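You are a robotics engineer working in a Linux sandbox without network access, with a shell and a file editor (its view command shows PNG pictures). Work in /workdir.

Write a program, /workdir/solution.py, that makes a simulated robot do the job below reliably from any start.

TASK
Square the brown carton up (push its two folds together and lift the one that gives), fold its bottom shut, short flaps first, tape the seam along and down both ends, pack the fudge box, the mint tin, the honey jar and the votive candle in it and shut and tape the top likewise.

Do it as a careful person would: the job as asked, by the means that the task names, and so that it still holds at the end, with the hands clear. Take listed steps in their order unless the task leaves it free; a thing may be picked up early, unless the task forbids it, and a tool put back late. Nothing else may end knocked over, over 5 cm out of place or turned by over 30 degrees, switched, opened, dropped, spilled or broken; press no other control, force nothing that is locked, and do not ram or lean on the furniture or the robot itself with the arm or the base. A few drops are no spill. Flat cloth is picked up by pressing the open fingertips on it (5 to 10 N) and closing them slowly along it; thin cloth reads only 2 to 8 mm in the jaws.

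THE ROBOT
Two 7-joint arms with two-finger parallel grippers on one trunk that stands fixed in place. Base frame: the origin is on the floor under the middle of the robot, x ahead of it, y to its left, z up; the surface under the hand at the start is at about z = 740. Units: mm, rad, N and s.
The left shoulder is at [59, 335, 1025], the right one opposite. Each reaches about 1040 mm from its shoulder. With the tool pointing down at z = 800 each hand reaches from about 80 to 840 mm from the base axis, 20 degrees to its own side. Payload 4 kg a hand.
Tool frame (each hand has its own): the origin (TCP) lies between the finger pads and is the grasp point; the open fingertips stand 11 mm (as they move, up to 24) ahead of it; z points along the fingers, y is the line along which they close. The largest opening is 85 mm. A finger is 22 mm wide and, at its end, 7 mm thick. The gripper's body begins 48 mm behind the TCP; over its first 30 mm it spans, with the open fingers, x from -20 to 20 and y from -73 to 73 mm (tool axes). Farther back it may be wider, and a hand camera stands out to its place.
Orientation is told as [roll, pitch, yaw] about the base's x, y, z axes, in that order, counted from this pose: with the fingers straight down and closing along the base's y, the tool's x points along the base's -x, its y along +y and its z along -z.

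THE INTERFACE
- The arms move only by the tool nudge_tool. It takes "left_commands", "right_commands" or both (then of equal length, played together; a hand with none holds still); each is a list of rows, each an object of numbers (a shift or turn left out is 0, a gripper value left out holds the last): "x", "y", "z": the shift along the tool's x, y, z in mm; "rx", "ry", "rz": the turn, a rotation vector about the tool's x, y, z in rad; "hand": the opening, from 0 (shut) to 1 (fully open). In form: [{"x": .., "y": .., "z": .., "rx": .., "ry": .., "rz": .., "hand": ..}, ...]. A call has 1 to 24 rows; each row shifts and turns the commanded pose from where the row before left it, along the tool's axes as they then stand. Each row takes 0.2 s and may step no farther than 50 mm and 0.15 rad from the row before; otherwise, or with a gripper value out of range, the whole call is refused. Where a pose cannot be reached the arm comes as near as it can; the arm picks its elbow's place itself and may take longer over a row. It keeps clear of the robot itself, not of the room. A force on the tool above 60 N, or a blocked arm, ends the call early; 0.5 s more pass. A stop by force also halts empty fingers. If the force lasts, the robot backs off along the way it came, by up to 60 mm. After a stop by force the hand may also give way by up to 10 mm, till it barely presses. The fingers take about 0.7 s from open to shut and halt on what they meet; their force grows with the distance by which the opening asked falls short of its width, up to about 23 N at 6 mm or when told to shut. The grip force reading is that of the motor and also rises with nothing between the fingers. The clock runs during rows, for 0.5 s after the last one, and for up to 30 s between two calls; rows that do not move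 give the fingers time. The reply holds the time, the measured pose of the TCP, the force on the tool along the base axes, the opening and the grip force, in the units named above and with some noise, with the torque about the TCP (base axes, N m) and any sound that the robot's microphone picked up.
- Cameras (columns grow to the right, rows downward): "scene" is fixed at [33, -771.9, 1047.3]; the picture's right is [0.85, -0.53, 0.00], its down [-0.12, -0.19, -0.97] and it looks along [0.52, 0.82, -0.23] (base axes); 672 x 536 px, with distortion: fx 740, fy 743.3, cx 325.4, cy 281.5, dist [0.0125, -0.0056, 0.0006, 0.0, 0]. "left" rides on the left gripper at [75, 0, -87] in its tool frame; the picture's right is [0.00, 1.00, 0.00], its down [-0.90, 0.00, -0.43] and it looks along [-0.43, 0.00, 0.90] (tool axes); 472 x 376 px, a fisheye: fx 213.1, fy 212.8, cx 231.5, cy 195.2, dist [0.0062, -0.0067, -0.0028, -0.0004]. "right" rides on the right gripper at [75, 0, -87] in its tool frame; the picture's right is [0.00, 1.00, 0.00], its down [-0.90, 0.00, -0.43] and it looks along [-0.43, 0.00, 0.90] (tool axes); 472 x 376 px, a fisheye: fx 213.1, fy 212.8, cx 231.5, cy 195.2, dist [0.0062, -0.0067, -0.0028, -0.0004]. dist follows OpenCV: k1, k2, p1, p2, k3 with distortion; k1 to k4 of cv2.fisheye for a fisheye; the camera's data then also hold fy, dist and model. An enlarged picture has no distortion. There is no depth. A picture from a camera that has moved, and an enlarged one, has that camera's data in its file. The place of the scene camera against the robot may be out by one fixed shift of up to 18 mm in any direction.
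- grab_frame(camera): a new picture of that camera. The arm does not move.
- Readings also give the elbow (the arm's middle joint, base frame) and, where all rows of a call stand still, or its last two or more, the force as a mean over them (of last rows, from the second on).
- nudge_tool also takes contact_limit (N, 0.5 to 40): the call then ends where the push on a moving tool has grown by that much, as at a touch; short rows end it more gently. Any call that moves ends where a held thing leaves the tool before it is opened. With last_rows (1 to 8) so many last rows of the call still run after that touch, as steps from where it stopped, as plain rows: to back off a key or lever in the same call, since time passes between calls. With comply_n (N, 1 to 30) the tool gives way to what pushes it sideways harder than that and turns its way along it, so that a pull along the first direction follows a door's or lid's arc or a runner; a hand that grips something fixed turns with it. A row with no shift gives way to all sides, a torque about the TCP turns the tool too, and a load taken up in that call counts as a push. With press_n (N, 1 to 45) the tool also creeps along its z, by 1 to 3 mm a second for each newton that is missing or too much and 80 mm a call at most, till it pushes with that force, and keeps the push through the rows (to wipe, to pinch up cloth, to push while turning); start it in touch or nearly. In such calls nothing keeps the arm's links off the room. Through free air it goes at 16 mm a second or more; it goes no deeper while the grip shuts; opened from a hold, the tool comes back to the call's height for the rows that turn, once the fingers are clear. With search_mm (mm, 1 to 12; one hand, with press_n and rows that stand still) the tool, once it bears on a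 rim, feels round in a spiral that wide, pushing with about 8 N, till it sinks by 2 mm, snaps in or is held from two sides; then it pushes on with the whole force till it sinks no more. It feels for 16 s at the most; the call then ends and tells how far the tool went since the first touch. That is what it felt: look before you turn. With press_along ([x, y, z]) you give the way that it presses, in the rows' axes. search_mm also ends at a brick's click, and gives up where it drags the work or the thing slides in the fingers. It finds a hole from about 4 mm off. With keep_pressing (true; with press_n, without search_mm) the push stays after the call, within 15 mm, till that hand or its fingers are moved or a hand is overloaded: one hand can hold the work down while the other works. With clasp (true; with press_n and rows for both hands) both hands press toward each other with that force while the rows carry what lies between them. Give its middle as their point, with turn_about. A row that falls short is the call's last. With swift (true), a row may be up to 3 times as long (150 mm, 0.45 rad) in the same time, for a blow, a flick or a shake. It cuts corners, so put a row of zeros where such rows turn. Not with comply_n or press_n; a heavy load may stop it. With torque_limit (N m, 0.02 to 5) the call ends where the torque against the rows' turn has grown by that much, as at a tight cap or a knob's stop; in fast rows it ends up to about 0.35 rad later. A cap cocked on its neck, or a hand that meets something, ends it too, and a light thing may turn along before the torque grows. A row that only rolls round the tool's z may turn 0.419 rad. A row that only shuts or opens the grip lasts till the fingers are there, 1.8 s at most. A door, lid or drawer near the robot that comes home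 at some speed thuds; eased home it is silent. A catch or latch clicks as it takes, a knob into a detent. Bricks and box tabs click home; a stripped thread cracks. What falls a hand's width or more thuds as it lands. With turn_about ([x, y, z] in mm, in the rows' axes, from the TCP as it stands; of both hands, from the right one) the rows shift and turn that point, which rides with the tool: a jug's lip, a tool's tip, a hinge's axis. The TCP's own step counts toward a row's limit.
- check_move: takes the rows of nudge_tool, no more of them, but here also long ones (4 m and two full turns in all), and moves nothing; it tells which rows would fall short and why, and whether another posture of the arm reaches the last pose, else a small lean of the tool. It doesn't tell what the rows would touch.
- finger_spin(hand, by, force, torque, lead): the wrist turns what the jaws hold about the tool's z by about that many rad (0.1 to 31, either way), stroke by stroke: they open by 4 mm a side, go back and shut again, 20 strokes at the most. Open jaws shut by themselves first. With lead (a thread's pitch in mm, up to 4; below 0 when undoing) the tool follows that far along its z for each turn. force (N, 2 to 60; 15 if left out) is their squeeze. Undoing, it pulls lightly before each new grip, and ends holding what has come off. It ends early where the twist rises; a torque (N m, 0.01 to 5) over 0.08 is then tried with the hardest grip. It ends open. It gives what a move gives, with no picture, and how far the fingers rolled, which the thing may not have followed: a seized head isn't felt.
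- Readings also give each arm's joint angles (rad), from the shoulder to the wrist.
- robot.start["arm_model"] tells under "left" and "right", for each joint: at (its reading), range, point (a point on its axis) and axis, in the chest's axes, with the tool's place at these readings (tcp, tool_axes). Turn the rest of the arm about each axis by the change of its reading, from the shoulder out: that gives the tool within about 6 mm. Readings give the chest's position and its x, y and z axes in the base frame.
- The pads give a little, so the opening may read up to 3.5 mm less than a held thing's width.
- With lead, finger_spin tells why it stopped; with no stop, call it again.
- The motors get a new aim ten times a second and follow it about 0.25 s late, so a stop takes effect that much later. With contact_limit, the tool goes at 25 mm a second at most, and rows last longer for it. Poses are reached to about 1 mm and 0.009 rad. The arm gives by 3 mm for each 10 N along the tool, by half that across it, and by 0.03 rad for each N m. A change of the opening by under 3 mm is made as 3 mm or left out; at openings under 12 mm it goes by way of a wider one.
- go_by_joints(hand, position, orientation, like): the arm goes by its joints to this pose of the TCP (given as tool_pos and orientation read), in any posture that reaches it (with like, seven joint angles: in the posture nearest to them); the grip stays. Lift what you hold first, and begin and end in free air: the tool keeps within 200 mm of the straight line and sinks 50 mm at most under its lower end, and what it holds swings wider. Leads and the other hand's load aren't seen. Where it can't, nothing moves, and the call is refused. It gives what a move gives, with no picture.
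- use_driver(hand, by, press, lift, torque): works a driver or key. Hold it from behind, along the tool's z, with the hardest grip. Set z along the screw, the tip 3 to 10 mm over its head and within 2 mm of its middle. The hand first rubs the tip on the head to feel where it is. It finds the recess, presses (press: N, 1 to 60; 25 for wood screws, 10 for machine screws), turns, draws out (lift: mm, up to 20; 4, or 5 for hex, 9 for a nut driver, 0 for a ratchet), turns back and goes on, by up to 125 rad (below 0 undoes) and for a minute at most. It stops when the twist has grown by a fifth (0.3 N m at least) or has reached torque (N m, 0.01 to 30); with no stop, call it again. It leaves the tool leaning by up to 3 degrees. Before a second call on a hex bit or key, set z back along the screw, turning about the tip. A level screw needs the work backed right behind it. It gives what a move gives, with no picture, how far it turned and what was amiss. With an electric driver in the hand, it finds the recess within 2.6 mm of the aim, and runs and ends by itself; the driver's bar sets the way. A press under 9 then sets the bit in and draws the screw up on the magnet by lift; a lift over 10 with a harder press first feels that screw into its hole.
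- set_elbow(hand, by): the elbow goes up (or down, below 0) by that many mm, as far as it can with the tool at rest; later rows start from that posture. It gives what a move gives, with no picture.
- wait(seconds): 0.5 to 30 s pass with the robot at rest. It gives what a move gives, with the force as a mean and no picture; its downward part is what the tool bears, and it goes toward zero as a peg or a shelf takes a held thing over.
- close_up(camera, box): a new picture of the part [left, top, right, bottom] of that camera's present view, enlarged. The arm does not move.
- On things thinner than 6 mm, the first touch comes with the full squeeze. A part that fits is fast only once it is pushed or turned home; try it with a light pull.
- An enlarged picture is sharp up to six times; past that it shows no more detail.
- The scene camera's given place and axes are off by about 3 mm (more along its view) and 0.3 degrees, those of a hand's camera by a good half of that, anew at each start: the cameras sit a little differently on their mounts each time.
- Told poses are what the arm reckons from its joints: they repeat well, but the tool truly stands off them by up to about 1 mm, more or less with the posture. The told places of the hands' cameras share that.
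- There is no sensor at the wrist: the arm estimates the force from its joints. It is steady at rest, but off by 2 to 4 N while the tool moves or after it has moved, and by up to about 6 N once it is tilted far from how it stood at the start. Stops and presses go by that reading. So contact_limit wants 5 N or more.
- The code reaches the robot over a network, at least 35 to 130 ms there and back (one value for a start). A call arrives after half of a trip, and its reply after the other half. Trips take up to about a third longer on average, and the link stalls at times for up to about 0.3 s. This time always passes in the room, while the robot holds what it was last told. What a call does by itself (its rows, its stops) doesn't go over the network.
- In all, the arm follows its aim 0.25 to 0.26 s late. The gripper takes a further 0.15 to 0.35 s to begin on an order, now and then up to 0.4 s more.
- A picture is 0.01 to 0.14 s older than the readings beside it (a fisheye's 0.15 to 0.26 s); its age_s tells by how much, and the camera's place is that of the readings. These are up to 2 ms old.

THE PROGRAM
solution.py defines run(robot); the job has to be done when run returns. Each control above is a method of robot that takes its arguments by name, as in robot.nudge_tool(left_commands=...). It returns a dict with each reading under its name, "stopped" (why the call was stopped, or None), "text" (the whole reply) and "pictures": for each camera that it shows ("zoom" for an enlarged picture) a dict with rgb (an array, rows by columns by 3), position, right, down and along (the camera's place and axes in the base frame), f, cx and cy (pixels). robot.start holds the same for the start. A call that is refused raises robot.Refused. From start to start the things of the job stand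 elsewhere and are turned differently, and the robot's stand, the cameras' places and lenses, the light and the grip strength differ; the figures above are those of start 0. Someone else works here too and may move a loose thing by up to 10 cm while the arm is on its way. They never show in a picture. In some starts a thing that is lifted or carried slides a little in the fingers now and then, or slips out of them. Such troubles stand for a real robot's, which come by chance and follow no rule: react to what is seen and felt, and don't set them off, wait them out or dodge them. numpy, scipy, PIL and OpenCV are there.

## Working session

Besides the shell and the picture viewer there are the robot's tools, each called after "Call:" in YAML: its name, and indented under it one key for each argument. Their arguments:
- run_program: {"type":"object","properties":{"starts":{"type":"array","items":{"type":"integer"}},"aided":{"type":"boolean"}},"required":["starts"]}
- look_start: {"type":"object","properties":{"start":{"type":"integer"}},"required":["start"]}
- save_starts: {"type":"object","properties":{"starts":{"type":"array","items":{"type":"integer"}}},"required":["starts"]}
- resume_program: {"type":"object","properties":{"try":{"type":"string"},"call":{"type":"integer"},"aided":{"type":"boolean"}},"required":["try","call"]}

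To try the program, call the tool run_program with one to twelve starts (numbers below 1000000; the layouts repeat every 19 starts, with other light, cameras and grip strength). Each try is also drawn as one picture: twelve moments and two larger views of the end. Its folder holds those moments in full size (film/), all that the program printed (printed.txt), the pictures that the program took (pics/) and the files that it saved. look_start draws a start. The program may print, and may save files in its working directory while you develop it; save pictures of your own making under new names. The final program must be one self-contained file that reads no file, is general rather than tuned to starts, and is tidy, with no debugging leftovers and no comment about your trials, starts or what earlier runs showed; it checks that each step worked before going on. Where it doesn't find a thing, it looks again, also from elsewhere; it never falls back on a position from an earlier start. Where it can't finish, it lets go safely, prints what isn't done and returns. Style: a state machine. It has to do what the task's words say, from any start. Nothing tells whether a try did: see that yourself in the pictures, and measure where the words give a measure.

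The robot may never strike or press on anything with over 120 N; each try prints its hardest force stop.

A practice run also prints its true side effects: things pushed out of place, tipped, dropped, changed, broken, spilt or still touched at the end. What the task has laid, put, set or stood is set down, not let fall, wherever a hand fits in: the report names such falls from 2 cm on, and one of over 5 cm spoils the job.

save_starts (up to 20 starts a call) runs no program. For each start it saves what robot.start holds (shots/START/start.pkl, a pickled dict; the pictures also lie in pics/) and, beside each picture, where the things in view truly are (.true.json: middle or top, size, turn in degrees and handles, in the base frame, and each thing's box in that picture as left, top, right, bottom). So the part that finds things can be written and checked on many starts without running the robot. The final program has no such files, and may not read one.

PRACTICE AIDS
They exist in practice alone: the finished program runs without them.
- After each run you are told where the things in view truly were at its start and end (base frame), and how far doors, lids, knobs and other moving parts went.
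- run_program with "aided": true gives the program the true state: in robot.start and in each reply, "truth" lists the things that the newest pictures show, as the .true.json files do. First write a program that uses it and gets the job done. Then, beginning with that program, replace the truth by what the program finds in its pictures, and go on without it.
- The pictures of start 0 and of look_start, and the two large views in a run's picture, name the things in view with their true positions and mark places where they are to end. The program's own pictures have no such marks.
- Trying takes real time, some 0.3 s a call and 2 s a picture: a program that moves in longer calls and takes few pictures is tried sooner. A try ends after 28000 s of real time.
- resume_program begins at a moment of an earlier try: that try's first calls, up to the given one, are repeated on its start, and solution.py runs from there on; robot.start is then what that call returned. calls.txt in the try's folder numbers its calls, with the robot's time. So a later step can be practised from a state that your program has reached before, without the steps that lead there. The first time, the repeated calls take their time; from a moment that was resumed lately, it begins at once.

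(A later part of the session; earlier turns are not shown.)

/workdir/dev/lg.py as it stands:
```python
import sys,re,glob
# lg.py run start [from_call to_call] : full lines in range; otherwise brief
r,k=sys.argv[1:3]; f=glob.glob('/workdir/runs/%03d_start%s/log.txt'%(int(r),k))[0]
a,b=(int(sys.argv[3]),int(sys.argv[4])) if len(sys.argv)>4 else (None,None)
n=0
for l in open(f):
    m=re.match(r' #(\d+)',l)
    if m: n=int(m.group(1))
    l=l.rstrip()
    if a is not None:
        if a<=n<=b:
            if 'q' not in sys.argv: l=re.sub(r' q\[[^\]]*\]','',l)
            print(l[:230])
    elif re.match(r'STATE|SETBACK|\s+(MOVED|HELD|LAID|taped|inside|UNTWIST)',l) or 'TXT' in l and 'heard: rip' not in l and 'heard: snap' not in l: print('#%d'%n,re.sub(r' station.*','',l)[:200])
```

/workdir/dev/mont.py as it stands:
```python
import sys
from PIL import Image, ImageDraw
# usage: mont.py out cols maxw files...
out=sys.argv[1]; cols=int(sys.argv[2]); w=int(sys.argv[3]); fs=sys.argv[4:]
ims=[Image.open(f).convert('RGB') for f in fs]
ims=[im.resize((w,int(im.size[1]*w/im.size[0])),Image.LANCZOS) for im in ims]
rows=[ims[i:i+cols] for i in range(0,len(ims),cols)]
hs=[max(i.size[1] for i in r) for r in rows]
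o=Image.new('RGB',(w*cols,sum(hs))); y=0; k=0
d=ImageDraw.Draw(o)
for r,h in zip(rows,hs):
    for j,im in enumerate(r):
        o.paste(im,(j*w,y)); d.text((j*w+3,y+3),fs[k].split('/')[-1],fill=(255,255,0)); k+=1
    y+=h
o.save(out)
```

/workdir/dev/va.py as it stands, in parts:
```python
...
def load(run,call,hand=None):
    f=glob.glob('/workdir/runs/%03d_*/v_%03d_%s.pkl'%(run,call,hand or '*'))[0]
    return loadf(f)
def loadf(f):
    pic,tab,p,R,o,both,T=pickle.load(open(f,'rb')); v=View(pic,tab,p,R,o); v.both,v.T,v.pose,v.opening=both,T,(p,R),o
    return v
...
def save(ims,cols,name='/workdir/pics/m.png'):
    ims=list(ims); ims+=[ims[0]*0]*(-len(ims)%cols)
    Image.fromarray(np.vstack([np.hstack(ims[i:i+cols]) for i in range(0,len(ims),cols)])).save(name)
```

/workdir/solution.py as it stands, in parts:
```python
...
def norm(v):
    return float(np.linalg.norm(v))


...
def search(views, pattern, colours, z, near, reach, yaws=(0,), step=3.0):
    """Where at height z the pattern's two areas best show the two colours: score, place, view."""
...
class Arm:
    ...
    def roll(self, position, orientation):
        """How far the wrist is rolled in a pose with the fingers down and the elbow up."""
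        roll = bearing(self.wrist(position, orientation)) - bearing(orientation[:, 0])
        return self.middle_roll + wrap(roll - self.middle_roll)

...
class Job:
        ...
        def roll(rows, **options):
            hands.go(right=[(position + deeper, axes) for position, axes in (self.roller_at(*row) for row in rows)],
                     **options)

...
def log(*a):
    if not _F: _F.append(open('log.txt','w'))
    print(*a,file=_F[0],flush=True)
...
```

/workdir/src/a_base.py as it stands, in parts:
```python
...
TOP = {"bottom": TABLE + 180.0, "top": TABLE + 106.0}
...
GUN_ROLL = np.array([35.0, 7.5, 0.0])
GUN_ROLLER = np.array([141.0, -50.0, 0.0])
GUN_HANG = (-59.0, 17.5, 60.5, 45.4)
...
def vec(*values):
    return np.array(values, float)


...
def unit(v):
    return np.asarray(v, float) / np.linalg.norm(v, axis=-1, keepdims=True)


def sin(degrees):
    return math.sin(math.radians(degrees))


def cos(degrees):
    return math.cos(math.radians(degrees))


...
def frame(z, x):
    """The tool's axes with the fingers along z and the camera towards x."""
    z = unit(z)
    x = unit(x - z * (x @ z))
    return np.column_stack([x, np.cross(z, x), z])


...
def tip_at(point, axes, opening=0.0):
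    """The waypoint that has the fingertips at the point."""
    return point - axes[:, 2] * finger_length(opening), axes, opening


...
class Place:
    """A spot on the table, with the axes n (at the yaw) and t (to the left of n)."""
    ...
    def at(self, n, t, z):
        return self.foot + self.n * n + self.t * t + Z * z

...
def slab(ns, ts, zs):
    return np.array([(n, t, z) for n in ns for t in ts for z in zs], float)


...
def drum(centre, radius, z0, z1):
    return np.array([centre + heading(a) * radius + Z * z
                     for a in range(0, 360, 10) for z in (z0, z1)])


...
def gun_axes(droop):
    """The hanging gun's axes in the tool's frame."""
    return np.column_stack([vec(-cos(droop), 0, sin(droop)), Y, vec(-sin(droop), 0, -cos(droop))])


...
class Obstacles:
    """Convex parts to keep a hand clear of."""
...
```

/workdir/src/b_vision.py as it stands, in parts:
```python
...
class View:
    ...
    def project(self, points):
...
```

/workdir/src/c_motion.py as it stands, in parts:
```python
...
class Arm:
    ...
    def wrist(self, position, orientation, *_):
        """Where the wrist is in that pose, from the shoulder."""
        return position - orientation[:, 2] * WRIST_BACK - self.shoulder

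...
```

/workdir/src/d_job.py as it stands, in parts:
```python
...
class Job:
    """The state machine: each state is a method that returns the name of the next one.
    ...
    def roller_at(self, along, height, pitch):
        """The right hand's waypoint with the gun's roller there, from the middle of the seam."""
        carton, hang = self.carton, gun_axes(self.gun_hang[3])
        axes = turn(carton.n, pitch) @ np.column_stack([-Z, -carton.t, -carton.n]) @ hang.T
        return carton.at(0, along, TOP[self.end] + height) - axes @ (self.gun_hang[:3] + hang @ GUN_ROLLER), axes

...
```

```bash
cd /workdir; python3 dev/lg.py 53 21 19 45 | cut -c1-170 | head -32; ls runs/053_start21/fit_* | sed -n 8,22p | xargs -n1 basename | tr '\n' ' '
```

```text
 #19 t42 square_up:1059  L F[1 -1 -2] e[-0 1 0] g0 R F[2 -0 -1] e[-0 1 -0] g0 C(554 -296 818) y11 t0 rw=84
STATE stand_up bottom call 19 carton [ 555.8 -316.6   11. ] station [ 440. -280.    0.]
 #20 t45 look_down:900  L F[1 -1 -0] e[-0 0 0] g85 R F[2 -1 1] e[-0 1 0] g85 C(554 -296 818) y11 t0 rw=84
 #22 pic right C(554 -296 818) y11 t0 rw=84
   fit tube_shape [ 552.9 -304.    11.1  152.7] s0.87 d [0.4 0.2 0.2 1.3]
 #23 t49 carry:1086  L F[-1 0 -0] e[0 -0 1] g0 R F[-1 0 1] e[-0 -0 0] g0 C(554 -296 818) y11 t0 rw=84
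 #25 pic left C(554 -296 818) y11 t0 rw=84
 #26 pic right C(554 -296 818) y11 t0 rw=84
   fit tube_shape [ 558.1 -288.4   11.3  162.8] s0.62 d [0.3 0.2 0.2 0.3]
SETBACK Setback('the carton is not where the hands expect it')
 #28 t53 rise:872  L F[-2 -1 -2] e[0 -0 -0] g0 C(554 -296 818) y11 t0 rw=84
 #29 t56 rise:872  R F[-3 -1 1] e[-0 -1 -0] g0 C(554 -296 818) y11 t0 rw=84
STATE reassess bottom call 29 carton [ 552.9 -304.    11.1] station [ 440. -280.    0.]
 #30 t58 look_down:900  L F[0 1 0] e[0 0 1] g85 R F[-1 0 1] e[-0 -1 0] g85 C(554 -296 818) y11 t0 rw=84
 #32 pic right C(554 -296 818) y11 t0 rw=84
 #33 t61 look_down:900  L F[1 0 -1] e[-0 -0 -0] g85 R F[1 -0 -0] e[1 1 -0] g85 C(554 -296 818) y11 t0 rw=84
 #35 pic right C(554 -296 818) y11 t0 rw=84
   fit flat_shape [ 552.5 -301.9   11.4] s0.24 d [29.4  5.9  0.2]
   fit flat_shape [ 551.7 -366.9  -78.7] s0.62 d [0.2 0.4 0.1]
   fit flat_shape [ 551.7 -366.8  -78.7] s0.31 d [0.2 0.4 0.1]
   fit tube_shape [ 554.3 -303.3   11.2  155.2] s0.73 d [0.2 0.1 0.1 0.8]
   fit tube_shape [ 554.3 -303.3   11.2  155.2] s0.73 d [0.2 0.1 0.1 0.8]
   fit open_shape [ 549.6 -319.4    4.7    6.2] s0.20 d [0.6 0.4 0.4 0.6]
   fit open_shape [ 578.9 -319.1  -78.8    0. ] s0.83 d [0.4 0.2 0.2 0.4]
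   fit open_shape [ 578.9 -318.5  -78.    -0.6] s0.34 d [0.3 0.3 0.3 0.4]
STATE stand_up bottom call 35 carton [ 554.3 -303.3   11.2] station [ 440. -280.    0.]
 #36 t66 look_down:900  L F[0 0 0] e[-0 -1 -0] g85 R F[1 1 0] e[-1 -1 1] g85 C(554 -296 818) y11 t0 rw=84
 #38 pic right C(554 -296 818) y11 t0 rw=84
   fit tube_shape [ 552.6 -303.8   11.1  152.7] s0.89 d [0.4 0.2 0.2 1.3]
 #39 t70 carry:1086  L F[-1 -1 -1] e[1 2 0] g0 R F[-2 1 1] e[-0 -1 -1] g0 C(554 -296 818) y11 t0 rw=84
 #41 pic left C(554 -296 818) y11 t0 rw=84
 #42 pic right C(554 -296 818) y11 t0 rw=84
fit_008_good_shape.jpg fit_009_good_shape.jpg fit_010_flat_shape.jpg fit_011_flat_shape.jpg fit_012_flat_shape.jpg fit_013_flat_shape.jpg fit_014_tube_shape.jpg fit_015_tube_shape.jpg fit_016_tube_shape.jpg fit_017_flat_shape.jpg fit_018_flat_shape.jpg fit_019_flat_shape.jpg fit_020_flat_shape.jpg fit_021_flat_shape.jpg fit_022_tube_shape.jpg 
```

```bash
cd /workdir; python3 dev/lg.py 53 21 4 19 | cut -c1-170; python3 dev/lg.py 52 2 4 19 | cut -c1-170 | tail -12; python3 dev/lg.py 53 21 19 77 | grep -o "rw=[0-9]*" | uniq -c; python3 dev/lg.py 52 2 19 200 | grep -o "rw=[0-9]*" | uniq -c
```

```text
 #4 pic right
   fit flat_shape [ 561.  -322.3   12. ] s0.90 d [0.2 0.2 0.1]
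   fit gun_shape [ 471.  -647.2   -2.9] s0.74 d [0.3 0.3 0.2]
   fit good_shape [633.1   7.3 -18.7] s0.98 d [0.4 0.3 0.5]
   fit good_shape [427.8 148.4  -1.1] s0.97 d [ 0.5  0.5 10.4]
   fit good_shape [514.2 -81.1   4.9] s1.00 d [ 0.3  0.5 11.4]
   fit good_shape [415.3 -16.7  -4.2] s0.99 d [ 0.5  0.4 11.1]
STATE square_up bottom call 4 carton [ 561.  -322.3   12. ] station [ 440. -280.    0.]
 #5 t15 square_up:1040  L F[-1 1 -0] e[-0 -0 0] g0 R F[-0 1 -1] e[0 -1 -0] g0
 #7 pic left C(558 -324 746) y12 t0 rw=2
 #8 pic right C(558 -324 746) y12 t0 rw=2
   fit flat_shape [ 557.1 -323.5   11. ] s0.71 d [0.4 0.3 0.2]
 #9 t18 square_up:1047  L F[-1 1 1] e[1 -0 1] g0 R F[0 0 -1] e[0 -0 0] g0 C(558 -324 746) y12 t0 rw=2
 #11 pic left C(558 -324 746) y12 t0 rw=2
 #12 pic right C(558 -324 746) y12 t0 rw=2
   fit flat_shape [ 557.8 -324.1   12. ] s0.70 d [0.7 0.4 0.2]
 #13 t22 square_up:1050  L F[-2 16 -2] e[2 13 -4] g0 R F[4 -17 0] e[0 -14 2] g0 C(560 -324 753) y11 t2 rw=2
 #14 t25 square_up:1054  L F[-1 9 -0] e[1 6 -1] g0 R F[0 -8 -2] e[-1 -6 0] g0 C(560 -331 782) y11 t19 rw=21
 #15 t30 square_up:1054  L F[-1 0 -4] e[0 0 0] g0 R F[1 -3 0] e[0 -0 -0] g0 C(552 -293 854) y12 t18 rw=110
 #16 t32 square_up:1054  L F[-1 4 -3] e[-0 1 -0] g0 R F[1 -5 -0] e[-0 -2 -0] g0 C(557 -317 900) y12 t49 rw=135
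 #18 t40 square_up:1056  L F[1 -1 -2] e[0 -0 0] g0 R F[1 0 -0] e[-0 1 -0] g0 C(554 -296 818) y11 t0 rw=84
 #19 t42 square_up:1059  L F[1 -1 -2] e[-0 1 0] g0 R F[2 -0 -1] e[-0 1 -0] g0 C(554 -296 818) y11 t0 rw=84
STATE stand_up bottom call 19 carton [ 555.8 -316.6   11. ] station [ 440. -280.    0.]
   fit flat_shape [ 556.9 -320.8   12.5] s0.81 d [0.4 0.2 0.1]
 #9 t17 square_up:1035  L F[-2 -1 1] e[0 -0 -1] g0 R F[0 0 -2] e[-0 -0 -1] g0 C(558 -324 746) y12 t0 rw=2
 #11 pic left C(558 -324 746) y12 t0 rw=2
 #12 pic right C(558 -324 746) y12 t0 rw=2
   fit flat_shape [ 558.8 -321.    12.9] s0.83 d [0.6 0.4 0.2]
 #13 t22 square_up:1038  L F[-4 19 -1] e[1 13 -5] g0 R F[4 -16 -0] e[1 -13 2] g0 C(559 -321 752) y11 t1 rw=2
 #14 t24 square_up:1042  L F[-1 9 -1] e[0 7 -2] g0 R F[0 -6 1] e[1 -6 0] g0 C(560 -328 782) y11 t19 rw=21
 #15 t30 square_up:1042  L F[2 4 -2] e[-1 -0 -0] g0 R F[0 -1 2] e[-0 0 -1] g0 C(552 -291 854) y11 t18 rw=110
 #16 t32 square_up:1042  L F[-1 12 -2] e[1 5 -1] g0 R F[2 -7 0] e[1 -6 -0] g0 C(558 -318 895) y9 t44 rw=135
 #18 t39 square_up:1044  L F[0 1 -0] e[1 -0 1] g0 R F[-1 2 2] e[1 1 -1] g0 C(557 -322 819) y12 t0 rw=87
 #19 t41 square_up:1047  L F[1 0 -0] e[0 -1 1] g0 R F[-0 1 1] e[-0 1 -0] g0 C(558 -322 819) y12 t0 rw=87
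STATE stand_up bottom call 19 carton [ 555.4 -314.    12.5] station [ 440. -280.    0.]
     41 rw=84
     13 rw=87
     13 rw=88
     77 rw=87
```

```bash
cd /workdir; ls runs/053_start21/film; for r in 52 53; do for d in runs/0${r}_start*; do echo -n "${d#*start}: "; grep -E "square_up:10(42|54|44|56) " $d/log.txt | tail -2 | sed -E 's/.*L F\[([^]]*)\].*R F\[([^]]*)\].* g0 q\[[^]]*\]/(\1|\2)/' | cut -c1-70 | tr '\n' ' '; echo; done; done; python3 dev/mont.py pics/m.png 2 600 runs/053_start21/film/03* runs/053_start21/film/04*
```

```text
00_0s.png
01_15s.png
02_30s.png
03_36s.png
04_49s.png
05_61s.png
06_71s.png
07_83s.png
08_93s.png
09_99s.png
10_112s.png
11_118s.png
1: (5 11 -2|-5 -10 0) C(361 -127 895) y-24 t44 rw=135 (0 -0 1|-1 1 -0) C(362 -122 819) y-24 t0 rw=87 
11: (-3 14 -1|2 -12 -2) C(362 -252 894) y11 t43 rw=135 (1 -1 0|1 2 0) C(357 -240 819) y15 t0 rw=87 
12: (0 11 -2|-0 -10 -1) C(539 -230 896) y-4 t44 rw=135 (0 2 -1|1 0 -1) C(536 -227 819) y1 t0 rw=87 
13: (-6 14 -5|5 -12 -3) C(368 -248 894) y17 t42 rw=135 (-2 2 -5|0 1 -1) C(370 -260 819) y20 t0 rw=89 
14: (-3 12 -4|4 -13 -0) C(342 -156 894) y20 t44 rw=135 (2 -2 -0|-1 -1 -0) C(342 -148 819) y18 t0 rw=87 
17: (1 13 -1|-1 -13 -1) C(442 -284 895) y-6 t43 rw=135 (1 0 -1|-0 -0 1) C(442 -276 819) y-3 t0 rw=87 
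18: (2 13 -2|-2 -11 1) C(414 -243 896) y-10 t45 rw=135 (0 0 -1|2 -0 -0) C(417 -226 819) y-10 t0 rw=87 
2: (-1 12 -2|2 -7 0) C(558 -318 895) y9 t44 rw=135 (0 1 -0|-1 2 2) C(557 -322 819) y12 t0 rw=87 
3: (-1 12 -1|-1 -10 -0) C(398 -170 895) y3 t44 rw=135 (0 1 -1|-2 1 1) C(396 -154 819) y4 t0 rw=87 
4: (2 13 -3|-1 -11 -1) C(372 -104 896) y-2 t45 rw=135 (1 -0 -2|1 -1 0) C(376 -98 819) y-4 t0 rw=87 
7: (4 9 0|-2 -7 -0) C(476 -210 896) y-23 t45 rw=135 (1 1 1|2 3 -0) C(473 -218 819) y-23 t0 rw=87 
9: (0 7 -2|0 -10 -3) C(563 15 896) y-7 t44 rw=135 (-1 -1 -0|1 -1 -2) C(560 20 819) y-5 t0 rw=87 
19: (-1 9 -0|-1 -9 -2) C(436 -188 895) y4 t45 rw=135 (-1 -1 -0|-2 2 -2) C(436 -182 819) y4 t0 rw=87 
20: (4 9 -4|-4 -10 -2) C(360 -130 895) y-23 t44 rw=135 (-1 -1 -2|0 0 -1) C(364 -122 819) y-25 t0 rw=87 
21: (-1 4 -3|1 -5 -0) C(557 -317 900) y12 t49 rw=135 (1 -1 -2|1 0 -0) C(554 -296 818) y11 t0 rw=84 
24: (-1 11 -1|-0 -12 -1) C(422 -336 895) y4 t45 rw=135 (1 -0 -2|1 -1 2) C(421 -328 819) y4 t0 rw=87 
25: (-0 11 0|-0 -13 1) C(436 -193 895) y0 t45 rw=135 (1 -0 -0|1 0 0) C(436 -181 819) y0 t0 rw=87 
26: (1 7 -1|-3 -6 -1) C(476 -210 895) y-24 t45 rw=135 (-4 -1 -0|0 -0 -2) C(469 -226 819) y-23 t0 rw=90 
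27: (-0 12 0|0 -12 2) C(386 -145 896) y0 t45 rw=135 (-1 -1 -1|-1 0 2) C(386 -135 819) y0 t0 rw=87 
29: (4 12 -0|-2 -10 1) C(486 -134 896) y-6 t45 rw=135 (4 1 -1|1 -1 -0) C(488 -120 819) y-6 t0 rw=87 
32: (-4 14 -2|5 -13 -0) C(367 -249 894) y16 t43 rw=135 (0 -0 0|-1 0 -1) C(368 -263 819) y20 t0 rw=89 
33: (-1 10 -3|4 -10 1) C(344 -158 894) y16 t44 rw=135 (1 0 -2|1 3 1) C(344 -158 819) y18 t0 rw=87 
34: (-1 9 -3|1 -10 -1) C(498 -225 895) y9 t44 rw=135 (0 1 -1|-1 -1 -1) C(496 -224 819) y10 t0 rw=87 
35: (-1 11 -0|-1 -12 -2) C(449 -272 895) y2 t44 rw=135 (-1 0 -1|-0 -0 0) C(448 -262 819) y2 t0 rw=87 
```

View /workdir/pics/m.png

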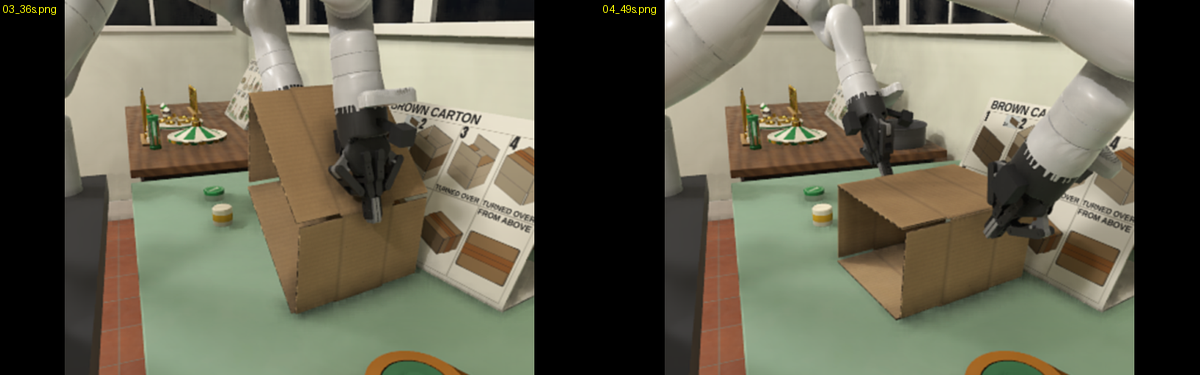

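```bash
cd /workdir/dev; cat > fk.py <<'E'
import pickle,numpy as np
from scipy.spatial.transform import Rotation as Ro
S=pickle.load(open('/workdir/shots/0/start.pkl','rb'))
def fk(hand,q):
    m=S['arm_model'][hand]; P=np.array(m['point'],float); A=np.array(m['axis'],float); tcp=np.array(m['tcp'],float); T=np.array(m['tool_axes'],float)
    for i in range(7):
        R=Ro.from_rotvec(A[i]*(q[i]-m['at'][i])).as_matrix(); c=P[i].copy()
        P[i+1:]=(P[i+1:]-c)@R.T+c; A[i+1:]=A[i+1:]@R.T; tcp=R@(tcp-c)+c; T=T@R.T
    o=np.array(S['chest position']); return P+o,tcp+o,T
def segd(a,b,c,d):
    s=np.linspace(0,1,30)[:,None]; return np.linalg.norm((a+(b-a)*s)[:,None]-(c+(d-c)*s)[None],axis=2).min()
E
cat > t7.py <<'E'
from fk import *
import glob,re
np.set_printoptions(precision=0,suppress=True)
print(fk('right',S['arm_model']['right']['at'])[0])
for d in sorted(glob.glob('/workdir/runs/05[23]_*')):
    src=open(d+'/solution.py').read().split('\n'); ln=[i+1 for i,l in enumerate(src) if 'roll([(110, -50' in l or 'roll([(116, -8' in l]
    ql=None;last=None;c=''
    for l in open(d+'/log.txt'):
        if l.startswith('STATE'):
            if last: print(last); last=None
            c=l.split()[2][0]+re.search(r'carton (\[[^]]*\])',l).group(1)
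        m=re.search(r' L F.*?q\[([^]]*)\]',l)
        if m: ql=np.array(m.group(1).split(),float)
        m=re.search(r'lay_tape:(\d+) .*R F.*?q\[([^]]*)\]',l)
        if m and int(m.group(1)) in ln:
            P=fk('right',np.array(m.group(2).split(),float))[0]; L=fk('left',ql)[0]
            last='%s %s Relb%s wr%s Lelb%s dLL %.0f'%(d[14:],c,P[3],P[5],L[3],segd(P[3],P[5],L[1],L[3]))
    if last: print(last)
E
python3 t7.py
```

```text
[[  60. -330.  896.]
 [  58. -335. 1025.]
 [ 162. -383. 1201.]
 [ 265. -421. 1381.]
 [ 419. -282. 1358.]
 [ 499. -214. 1344.]
 [ 499. -214. 1177.]]
052_start11 b[ 442.9 -224.2    4.5] Relb[ 137.  -71. 1347.] wr[ 169.  182. 1163.] Lelb[ 457.  258. 1143.] dLL 161
052_start12 b[ 441.5 -253.     5. ] Relb[-18.  79. 966.] wr[ 199.  167. 1175.] Lelb[ 467.  258. 1102.] dLL 181
052_start12 t[ 447.7 -255.7   -1. ] Relb[-19.  79. 965.] wr[ 237.  167. 1125.] Lelb[ 473.  258. 1061.] dLL 156
052_start13 b[ 404.3 -256.4    5.2] Relb[  26.  -92. 1370.] wr[ 166.  139. 1209.] Lelb[ 472.  300. 1103.] dLL 245
052_start14 b[ 389.8 -205.6    3.5] Relb[ 137.  -72. 1348.] wr[ 113.  204. 1199.] Lelb[ 464.  340. 1143.] dLL 202
052_start17 b[ 441.4 -212.3    4.8] Relb[ 187.  -93. 1348.] wr[ 188.  188. 1207.] Lelb[ 472.  299. 1102.] dLL 204
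052_start17 t[ 450.2 -209.6    1.3] Relb[  52.    2. 1284.] wr[ 212.  206. 1106.] Lelb[ 480.  300. 1019.] dLL 143
052_start18 b[ 445.9 -207.5    4.7] Relb[  51.  -56. 1344.] wr[ 212.  179. 1212.] Lelb[ 463.  298. 1143.] dLL 195
052_start2 b[ 441.2 -272.     3.1] Relb[ 24.  77. 926.] wr[ 203.  140. 1177.] Lelb[ 457.  258. 1142.] dLL 190
052_start3 b[ 442.4 -199.4    4.5] Relb[  51.  -25. 1316.] wr[ 209.  213. 1185.] Lelb[ 478.  300. 1061.] dLL 183
052_start3 t[ 450.8 -196.1   -0.9] Relb[  54.   27. 1249.] wr[ 253.  236. 1124.] Lelb[ 480.  300. 1019.] dLL 132
052_start4 b[ 386.3 -163.1    4. ] Relb[ -61.   73. 1008.] wr[ 128.  233. 1202.] Lelb[ 461.  380. 1143.] dLL 188
052_start7 b[ 441.6 -196.6    3.8] Relb[  51.  -25. 1316.] wr[ 212.  195. 1160.] Lelb[ 472.  299. 1102.] dLL 163
052_start9 b[ 431.9 -170.8    4.2] Relb[  51.  -26. 1316.] wr[ 178.  239. 1203.] Lelb[ 464.  339. 1143.] dLL 169
052_start9 t[ 432.9 -167.7   -0.3] Relb[-19.  79. 965.] wr[ 205.  252. 1102.] Lelb[ 481.  342. 1019.] dLL 116
053_start19 b[ 443.6 -196.8    4.1] Relb[  51.  -25. 1316.] wr[ 209.  213. 1185.] Lelb[ 472.  299. 1102.] dLL 168
053_start19 t[ 450.7 -197.4    0.8] Relb[  53.   26. 1249.] wr[ 230.  246. 1110.] Lelb[ 478.  299. 1061.] dLL 102
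053_start20 b[ 446.8 -197.3    4.7] Relb[  51.  -25. 1316.] wr[ 209.  213. 1185.] Lelb[ 472.  300. 1103.] dLL 168
053_start20 t[ 463.  -195.2    0.5] Relb[-19.  79. 965.] wr[ 205.  252. 1102.] Lelb[ 480.  299. 1019.] dLL 106
053_start24 b[ 452.8 -242.     5.2] Relb[-16.  72. 925.] wr[ 175.  181. 1150.] Lelb[ 457.  258. 1143.] dLL 153
053_start24 t[ 469.3 -242.2   -0.5] Relb[  54.   27. 1249.] wr[ 259.  215. 1102.] Lelb[ 472.  297. 1102.] dLL 109
053_start26 b[ 444.7 -197.5    4.3] Relb[ 174.  -52. 1319.] wr[ 179.  225. 1171.] Lelb[ 463.  298. 1143.] dLL 144
053_start26 t[ 453.9 -196.5    0.2] Relb[  85.    0. 1285.] wr[ 210.  248. 1137.] Lelb[ 472.  255. 1060.] dLL 114
053_start27 b[ 448.5 -193.3    5.3] Relb[  51.  -25. 1316.] wr[ 209.  213. 1185.] Lelb[ 479.  343. 1061.] dLL 193
053_start27 t[ 459.7 -193.1    1.5] Relb[  53.   26. 1249.] wr[ 230.  246. 1110.] Lelb[ 480.  300. 1019.] dLL 115
053_start29 b[ 444.8 -190.9    4.2] Relb[  52.    2. 1284.] wr[ 205.  245. 1155.] Lelb[ 472.  300. 1103.] dLL 127
053_start29 t[ 444.9 -188.2    1.7] Relb[  53.   26. 1249.] wr[ 230.  246. 1110.] Lelb[ 478.  299. 1061.] dLL 102
053_start32 b[ 414.6 -269.     4. ] Relb[  23.  -58. 1344.] wr[ 165.  155. 1162.] Lelb[ 467.  258. 1102.] dLL 192
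053_start32 t[ 423.  -267.    -1.7] Relb[  52.    2. 1284.] wr[ 214.  184. 1084.] Lelb[ 457.  215. 1101.] dLL 104
053_start33 b[ 389.  -208.4    3.6] Relb[-16.  72. 926.] wr[ 143.  210. 1159.] Lelb[ 473.  341. 1102.] dLL 170
053_start33 t[ 398.3 -207.8    1.1] Relb[  52.    2. 1284.] wr[ 182.  236. 1120.] Lelb[ 479.  340. 1061.] dLL 132
053_start34 b[ 443.4 -196.2    4. ] Relb[  51.  -25. 1316.] wr[ 209.  213. 1185.] Lelb[ 463.  299. 1143.] dLL 154
053_start34 t[ 445.5 -196.4    1.5] Relb[  53.   26. 1249.] wr[ 210.  234. 1073.] Lelb[ 478.  299. 1061.] dLL 94
```

```bash
cd /workdir; python3 dev/mont.py pics/m.png 2 600 runs/053_start33/film/11* runs/053_start26/film/11*; ls runs/053_start33/pics | tail -4
```

```text
320_right.json
320_right.png
333_left.json
333_left.png
```

View /workdir/pics/m.png

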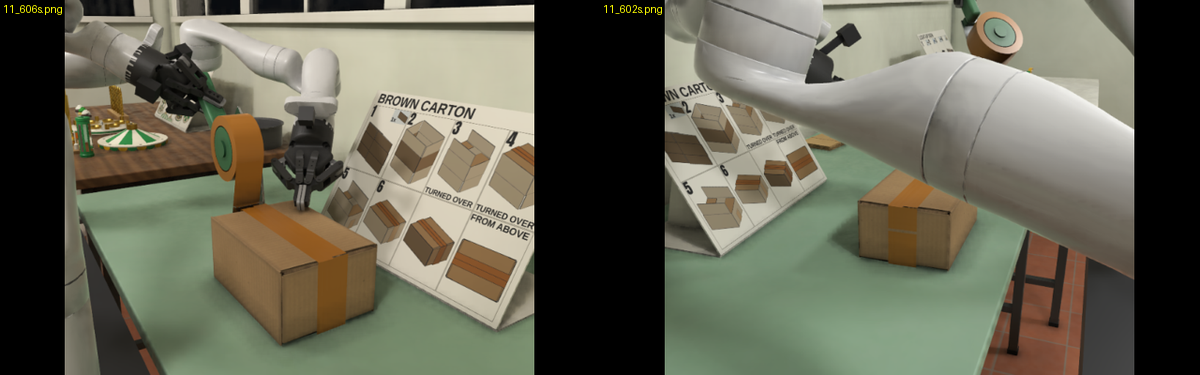

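```bash
cd /workdir; grep -E "lay_tape:134[3-9]" runs/053_start20/log.txt | sed 's/ C(.*//' | tail -7; echo; grep -E "lay_tape:134[3-9]" runs/053_start33/log.txt | sed 's/ C(.*//' | head -7; python3 - <<'E'
import pickle,numpy as np
S=pickle.load(open('/workdir/shots/0/start.pkl','rb')); m=S['arm_model']['right']
print({k:np.round(v,2).tolist() for k,v in m.items()})
E
grep -rh -o "TXT.*\(leant\|meet\|body\)[^;]*" runs/0*/log.txt | cut -c1-140 | sort | uniq -c | sort -rn | head -20; python3 dev/mont.py pics/m.png 3 420 runs/053_start33/film/0[4-9]*
```

```text
 #101 t205 lay_tape:1344  R F[1 -1 2] e[-1 1 -1] g22 q[-1.6 -0.7 -2.6 1.2 0.7 1.4 -0.8]
 #102 t208 lay_tape:1347  R F[1 5 1] e[-1 5 0] g22 q[-1.6 -0.8 -2.6 1.3 0.7 1.4 -0.9]
 #103 t209 lay_tape:1349  R F[0 5 1] e[-1 5 1] g22 q[-1.6 -0.8 -2.6 1.3 0.7 1.4 -0.9]
 #296 t571 lay_tape:1343  R F[2 0 5] e[-4 -1 2] g22 q[-1.4 -1.2 -0.9 1.9 -1.1 1.3 0.5]  y1 t90 bt=90 ft=90 lt=91 rt=90 
 #297 t575 lay_tape:1344  R F[0 0 -1] e[-4 -1 1] g22 q[-1.5 -1.6 -1.0 1.2 -0.9 1.6 0.1]  y1 t90 bt=90 ft=90 lt=91 rt=90
 #298 t577 lay_tape:1347  R F[1 7 1] e[-4 4 2] g22 q[-1.5 -1.7 -1.0 1.2 -0.9 1.5 0.0]  y1 t90 bt=90 ft=90 lt=91 rt=90 
 #299 t578 lay_tape:1349  R F[2 7 1] e[-4 4 3] g22 q[-1.4 -1.7 -1.0 1.2 -0.9 1.5 0.0]  y1 t90 bt=90 ft=90 lt=91 rt=90 

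 #100 t202 lay_tape:1343  R F[-3 -0 15] e[-1 0 5] g22 q[-1.5 -1.3 -0.4 1.9 -1.1 1.7 0.7]
 #101 t206 lay_tape:1344  R F[-2 4 1] e[0 1 -1] g22 q[-1.4 -1.6 -0.6 1.3 -1.0 1.8 0.3]
 #102 t208 lay_tape:1347  R F[0 12 1] e[-0 3 0] g23 q[-1.4 -1.7 -0.6 1.3 -1.0 1.8 0.3]
 #103 t209 lay_tape:1349  R F[-0 9 0] e[-1 3 0] g23 q[-1.4 -1.8 -0.6 1.4 -1.0 1.8 0.3]
 #299 t595 lay_tape:1343  R F[-2 -1 6] e[-1 -0 1] g22 q[-0.9 -0.8 -1.2 2.0 -0.4 0.8 -0.2]  y1 t90 bt=90 ft=90 lt=91 rt=90 
 #300 t602 lay_tape:1344  R F[-2 1 6] e[1 0 0] g22 q[-1.6 -0.8 -2.7 1.3 0.7 1.5 -1.1]  y1 t90 bt=90 ft=90 lt=91 rt=90
 #301 t604 lay_tape:1347  R F[-1 3 5] e[-1 7 9] g22 q[-1.6 -0.9 -2.7 1.3 0.7 1.4 -1.1]  y1 t90 bt=90 ft=90 lt=91 rt=90 
      2 TXT the left forearm leant on something, up to 14 N
      1 TXT the right forearm leant on something, up to 9 N
      1 TXT the right forearm leant on something, up to 8 N 
      1 TXT the right forearm leant on something, up to 6 N 
      1 TXT the right forearm leant on something, up to 6 N
      1 TXT the right forearm leant on something, up to 14 N 
      1 TXT the left forearm leant on something, up to 81 N
      1 TXT the left forearm leant on something, up to 53 N
      1 TXT the left forearm leant on something, up to 50 N
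      1 TXT the left forearm leant on something, up to 41 N
      1 TXT the left forearm leant on something, up to 40 N
      1 TXT the left forearm leant on something, up to 38 N
      1 TXT the left forearm leant on something, up to 37 N
      1 TXT the left forearm leant on something, up to 28 N
      1 TXT the left forearm leant on something, up to 16 N
      1 TXT stopped in row 8 (right hand): the arm was blocked (arm near the robot's body)
      1 TXT stopped in row 2 (right hand): the arm was blocked (forearm on the robot's body)
      1 TXT right hand out of reach, approached as far as the arm can: row 7 (row 7: the arm would meet the other arm
      1 TXT right hand out of reach, approached as far as the arm can: row 5 (row 5: the arm would meet the robot's bodyTraceback (most recent call last):
  File "<stdin>", line 3, in <module>
    return _wrapfunc(a, 'round', decimals=decimals, out=out)
    return _wrapit(obj, method, *args, **kwds)
    result = getattr(arr, method)(*args, **kwds)
numpy._core._exceptions._UFuncOutputCastingError: Cannot cast ufunc 'multiply' output from dtype('float64') to dtype('bool') with casting rule 'same_kind'
```

View /workdir/pics/m.png

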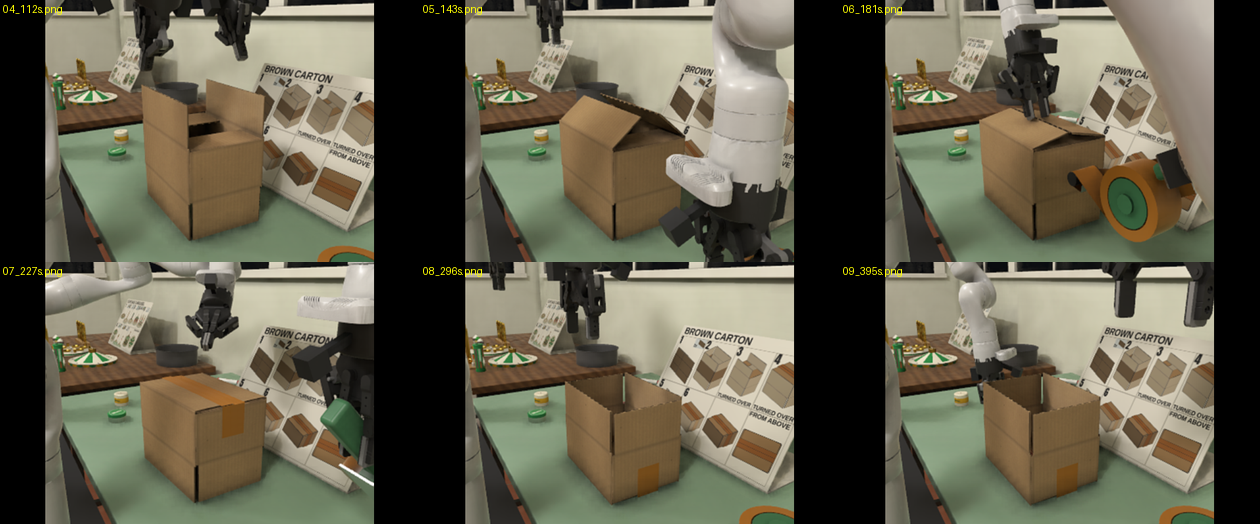

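```bash
cd /workdir/dev; cat > t8.py <<'E'
from va import *
import fk
ims=[]
fs=sorted(glob.glob('/workdir/runs/053_start33/v_*'))
best=[]
for f in fs:
    v=loadf(f); d=unit(vec(0,0,1000)-v.eye)@v.axes[:,2]; best.append((d,f))
best.sort(reverse=True)
for d,f in best[:2]+best[5:7]:
    v=loadf(f); print(f[-16:],'%.2f'%d,v.eye)
    im=cv2.resize(v.picture['rgb'],None,fx=1.4,fy=1.4)
    for p,c in (((0,0,z),(255,0,255)) for z in range(700,1500,100)):
        u,w=v.project(vec(*p))*1.4; cv2.circle(im,(int(u),int(w)),3,c,-1)
    ims.append(im)
save(ims,2)
E
python3 t8.py; cd ..; grep -l "forearm leant" runs/0*/log.txt; grep -B1 "would meet the robot's body" runs/0*/log.txt | cut -c1-250
```

```text
/v_129_right.pkl 0.83 [ 482.9 -453.2  874.9]
/v_004_right.pkl 0.73 [ 398.8 -206.7 1209.4]
3/v_122_left.pkl 0.63 [ 372.    60.2 1091.3]
/v_026_right.pkl 0.63 [ 477.2 -338.6  964.2]
runs/040_start0/log.txt
runs/049_start10/log.txt
runs/053_start33/log.txt
runs/038_start0/log.txt-      gun [ 40.21 -17.26  42.53] [-25.95  -0.11 -23.95] 90 [0.45, -0.01, 0.41]
runs/038_start0/log.txt:   TXT right hand out of reach, approached as far as the arm can: row 5 (row 5: the arm would meet the robot's body; short by 11.0 mm and 0.035 rad)
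```

View /workdir/pics/m.png

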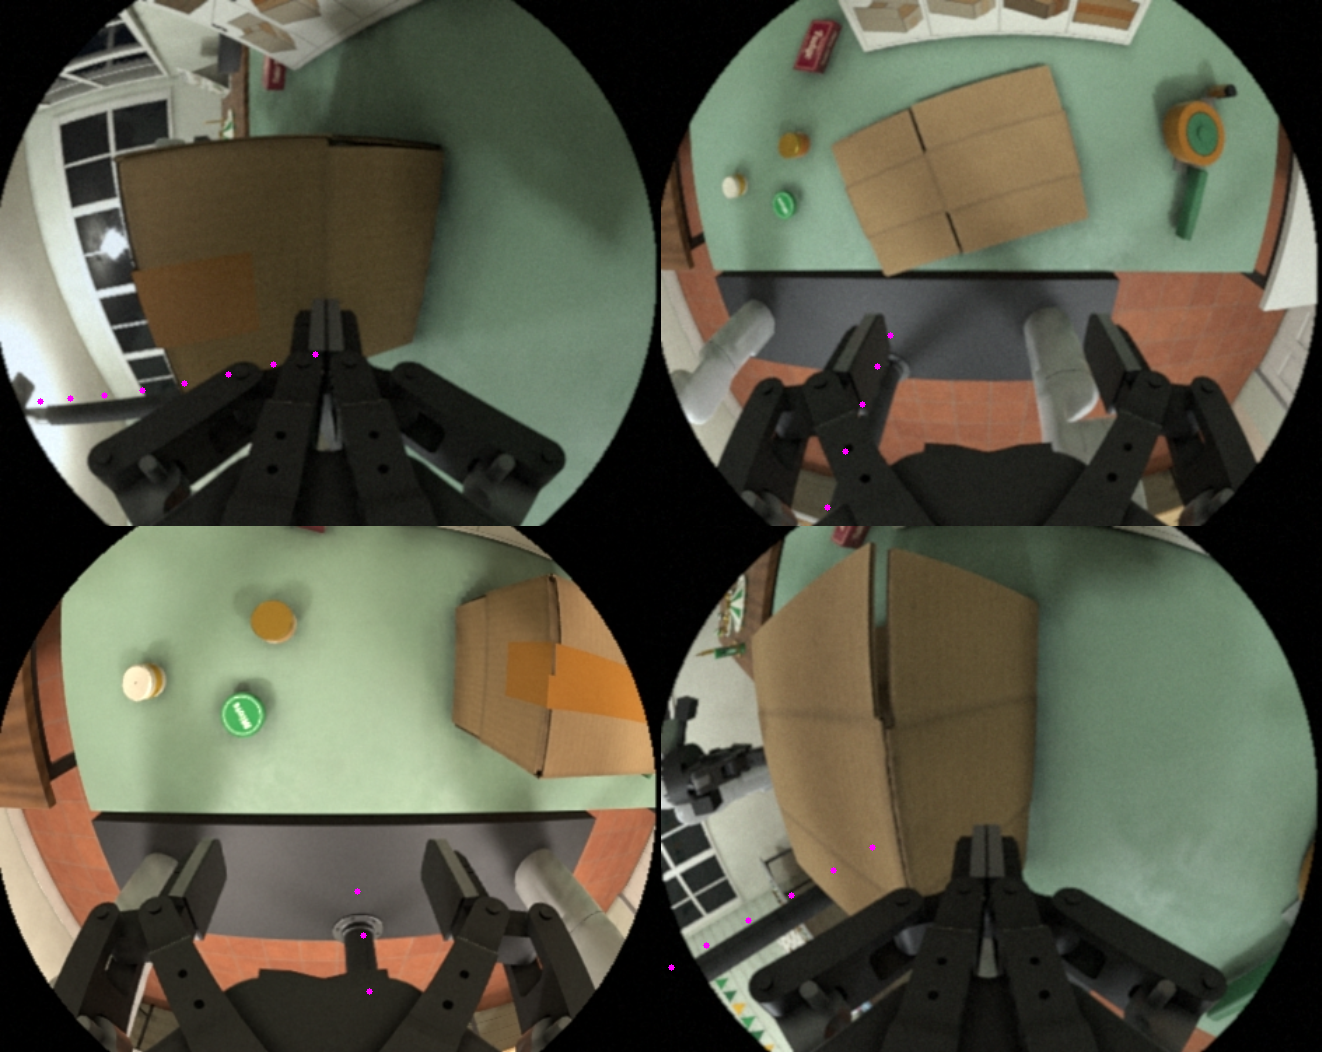

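```bash
cd /workdir/dev; cat > t9.py <<'E'
import pickle,glob,sys
exec(''.join(open(f).read() for f in sorted(glob.glob('/workdir/src/*.py'))))
np.set_printoptions(precision=0,suppress=True,linewidth=200)
class R: Refused=KeyError
r=R(); r.start=pickle.load(open('/workdir/shots/0/start.pkl','rb')); j=Job(r); j.gun_hang=vec(*GUN_HANG); A=j.hands.arms['right']; L=j.hands.arms['left']
j.end='top'; c=j.carton=Place(450,-196,0)
rows=[(0, 6, 15), (50, 7, 10), (80, 8, 5), (105, 9, -10),(113, 10, -25),(119,10,-35),(125,0,-48),(110,-28,-50),(110,-50,-50)]
def gun(row):
    p,R=j.roller_at(*row); G=gun_axes(45.4)
    return [(p+(pts@G.T+j.gun_hang[:3])@R.T,0) for pts in (drum(GUN_ROLL,54,-29,26),drum(GUN_ROLLER,12,-29,27),slab((-30,150),(-60,0),(-29,-24)))]
def elbow_out(S,W,side):
    d=norm(W-S); u=unit(W-S); a=(421**2-314**2+d*d)/2/d; rad=math.sqrt(max(0,421**2-a*a)); o=unit(np.cross(Z,u))*side
    return S+u*a+o*rad
for el in(33,45,55):
  for az in(45,35,25,15):
   for n0,t0 in((55,55),(62,55),(62,85)):
    axes=frame(-(c.t*cos(az)+c.n*sin(az))*cos(el)-Z*sin(el),Z); p=tip_at(c.at(n0,t0,TOP['top']-2)+axes[:,0]*10,axes)
    room=min(Obstacles(gun(r)).room(*p) for r in rows)
    W=L.wrist(*p)+L.shoulder; E=elbow_out(L.shoulder,W,1); RW=A.wrist(*j.roller_at(110,-50,-50))+A.shoulder
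    s=np.linspace(0,1,50)[:,None]; d=np.linalg.norm(L.shoulder+(E-L.shoulder)*s-RW,axis=1).min()
    print(el,az,n0,t0,'gunroom %.0f'%room,'W',W,'reach %.0f'%norm(W-L.shoulder),'E',E,'dLL %.0f'%d)
print(RW)
E
python3 t9.py
```

```text
33 45 55 55 gunroom 16 W [ 699.   53. 1034.] reach 700 E [ 475.  273. 1030.] dLL 109
33 45 62 55 gunroom 23 W [ 706.   53. 1034.] reach 706 E [ 474.  264. 1030.] dLL 106
33 45 62 85 gunroom 23 W [ 706.   83. 1034.] reach 695 E [ 478.  299. 1030.] dLL 117
33 35 55 55 gunroom 15 W [ 662.   84. 1034.] reach 654 E [ 480.  339. 1030.] dLL 130
33 35 62 55 gunroom 22 W [ 669.   84. 1034.] reach 660 E [ 480.  334. 1030.] dLL 129
33 35 62 85 gunroom 22 W [ 669.  114. 1034.] reach 650 E [ 479.  363. 1030.] dLL 138
33 25 55 55 gunroom 1 W [ 621.  108. 1034.] reach 607 E [ 477.  386. 1030.] dLL 145
33 25 62 55 gunroom 8 W [ 628.  108. 1034.] reach 613 E [ 477.  383. 1030.] dLL 144
33 25 62 85 gunroom 8 W [ 628.  138. 1034.] reach 603 E [ 473.  411. 1030.] dLL 153
33 15 55 55 gunroom -14 W [ 576.  124. 1034.] reach 559 E [ 471.  420. 1031.] dLL 156
33 15 62 55 gunroom -7 W [ 583.  124. 1034.] reach 565 E [ 472.  417. 1031.] dLL 155
33 15 62 85 gunroom -7 W [ 583.  154. 1034.] reach 555 E [ 465.  445. 1031.] dLL 164
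45 45 55 55 gunroom 13 W [ 667.   21. 1087.] reach 687 E [ 472.  266. 1061.] dLL 97
45 45 62 55 gunroom 20 W [ 674.   21. 1087.] reach 694 E [ 471.  259. 1061.] dLL 95
45 45 62 85 gunroom 20 W [ 674.   51. 1087.] reach 680 E [ 476.  293. 1061.] dLL 106
45 35 55 55 gunroom 7 W [ 636.   46. 1087.] reach 649 E [ 478.  316. 1062.] dLL 114
45 35 62 55 gunroom 14 W [ 643.   46. 1087.] reach 655 E [ 478.  312. 1062.] dLL 113
45 35 62 85 gunroom 14 W [ 643.   76. 1087.] reach 642 E [ 478.  342. 1062.] dLL 124
45 25 55 55 gunroom -5 W [ 602.   66. 1087.] reach 609 E [ 478.  354. 1062.] dLL 128
45 25 62 55 gunroom 2 W [ 609.   66. 1087.] reach 615 E [ 478.  351. 1062.] dLL 126
45 25 62 85 gunroom 2 W [ 609.   96. 1087.] reach 603 E [ 476.  380. 1063.] dLL 137
45 15 55 55 gunroom -18 W [ 564.   80. 1087.] reach 570 E [ 476.  380. 1063.] dLL 137
45 15 62 55 gunroom -11 W [ 571.   80. 1087.] reach 576 E [ 476.  378. 1063.] dLL 136
45 15 62 85 gunroom -11 W [ 571.  110. 1087.] reach 563 E [ 472.  407. 1064.] dLL 146
55 45 55 55 gunroom -1 W [ 634.  -12. 1123.] reach 679 E [ 467.  251. 1082.] dLL 85
55 45 62 55 gunroom 6 W [ 641.  -12. 1123.] reach 685 E [ 466.  246. 1082.] dLL 83
55 45 62 85 gunroom 6 W [ 641.   18. 1123.] reach 670 E [ 472.  280. 1082.] dLL 95
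55 35 55 55 gunroom -1 W [ 610.    9. 1123.] reach 648 E [ 473.  289. 1083.] dLL 99
55 35 62 55 gunroom 6 W [ 617.    9. 1123.] reach 654 E [ 473.  285. 1083.] dLL 97
55 35 62 85 gunroom 6 W [ 617.   39. 1123.] reach 640 E [ 475.  316. 1083.] dLL 109
55 25 55 55 gunroom -11 W [ 582.   25. 1123.] reach 617 E [ 475.  318. 1084.] dLL 109
55 25 62 55 gunroom -4 W [ 589.   25. 1123.] reach 623 E [ 475.  315. 1084.] dLL 108
55 25 62 85 gunroom -4 W [ 589.   55. 1123.] reach 608 E [ 475.  345. 1084.] dLL 120
55 15 55 55 gunroom -21 W [ 552.   36. 1123.] reach 586 E [ 475.  338. 1085.] dLL 117
55 15 62 55 gunroom -14 W [ 559.   36. 1123.] reach 592 E [ 475.  336. 1085.] dLL 116
55 15 62 85 gunroom -14 W [ 559.   66. 1123.] reach 577 E [ 474.  366. 1085.] dLL 127
[ 233.  234. 1107.]
```

```bash
cd /workdir/dev; cat > t8.py <<'E'
from va import *
ims=[]
for f in ('053_start25/v_074_right','053_start35/v_089_right','053_start25/v_061_right','053_start35/v_096_right'):
    v=loadf('/workdir/runs/'+f+'.pkl'); print(v.eye,v.T.get('green tape gun'))
    ims.append(cv2.resize(v.picture['rgb'],None,fx=1.4,fy=1.4,interpolation=cv2.INTER_CUBIC))
save(ims,2)
E
python3 t8.py
```

```text
[ 301.2 -582.3 1022.9] {'name': 'green tape gun', 'centre': [443.0, -611.0, 786.0], 'size': [307.0, 125.0, 58.0], 'yaw': 11.0, 'tilt': 90, 'foot_top_z': [706.0, 865.0], 'handles': [[354.0, -629.0, 758.0]]}
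[ 320.3 -591.2 1024.2] {'name': 'green tape gun', 'centre': [268.0, -482.0, 767.0], 'size': [307.0, 125.0, 58.0], 'yaw': 34.0, 'tilt': 174, 'foot_top_z': [721.0, 812.0], 'handles': [[181.0, -520.0, 758.0]]}
[ 301.3 -582.3  913.4] {'name': 'green tape gun', 'centre': [439.0, -541.0, 769.0], 'size': [307.0, 125.0, 58.0], 'yaw': 10.0, 'tilt': 0, 'foot_top_z': [740.0, 798.0], 'handles': [[350.0, -574.0, 769.0]]}
[ 452.4 -265.2 1209.4] None
```

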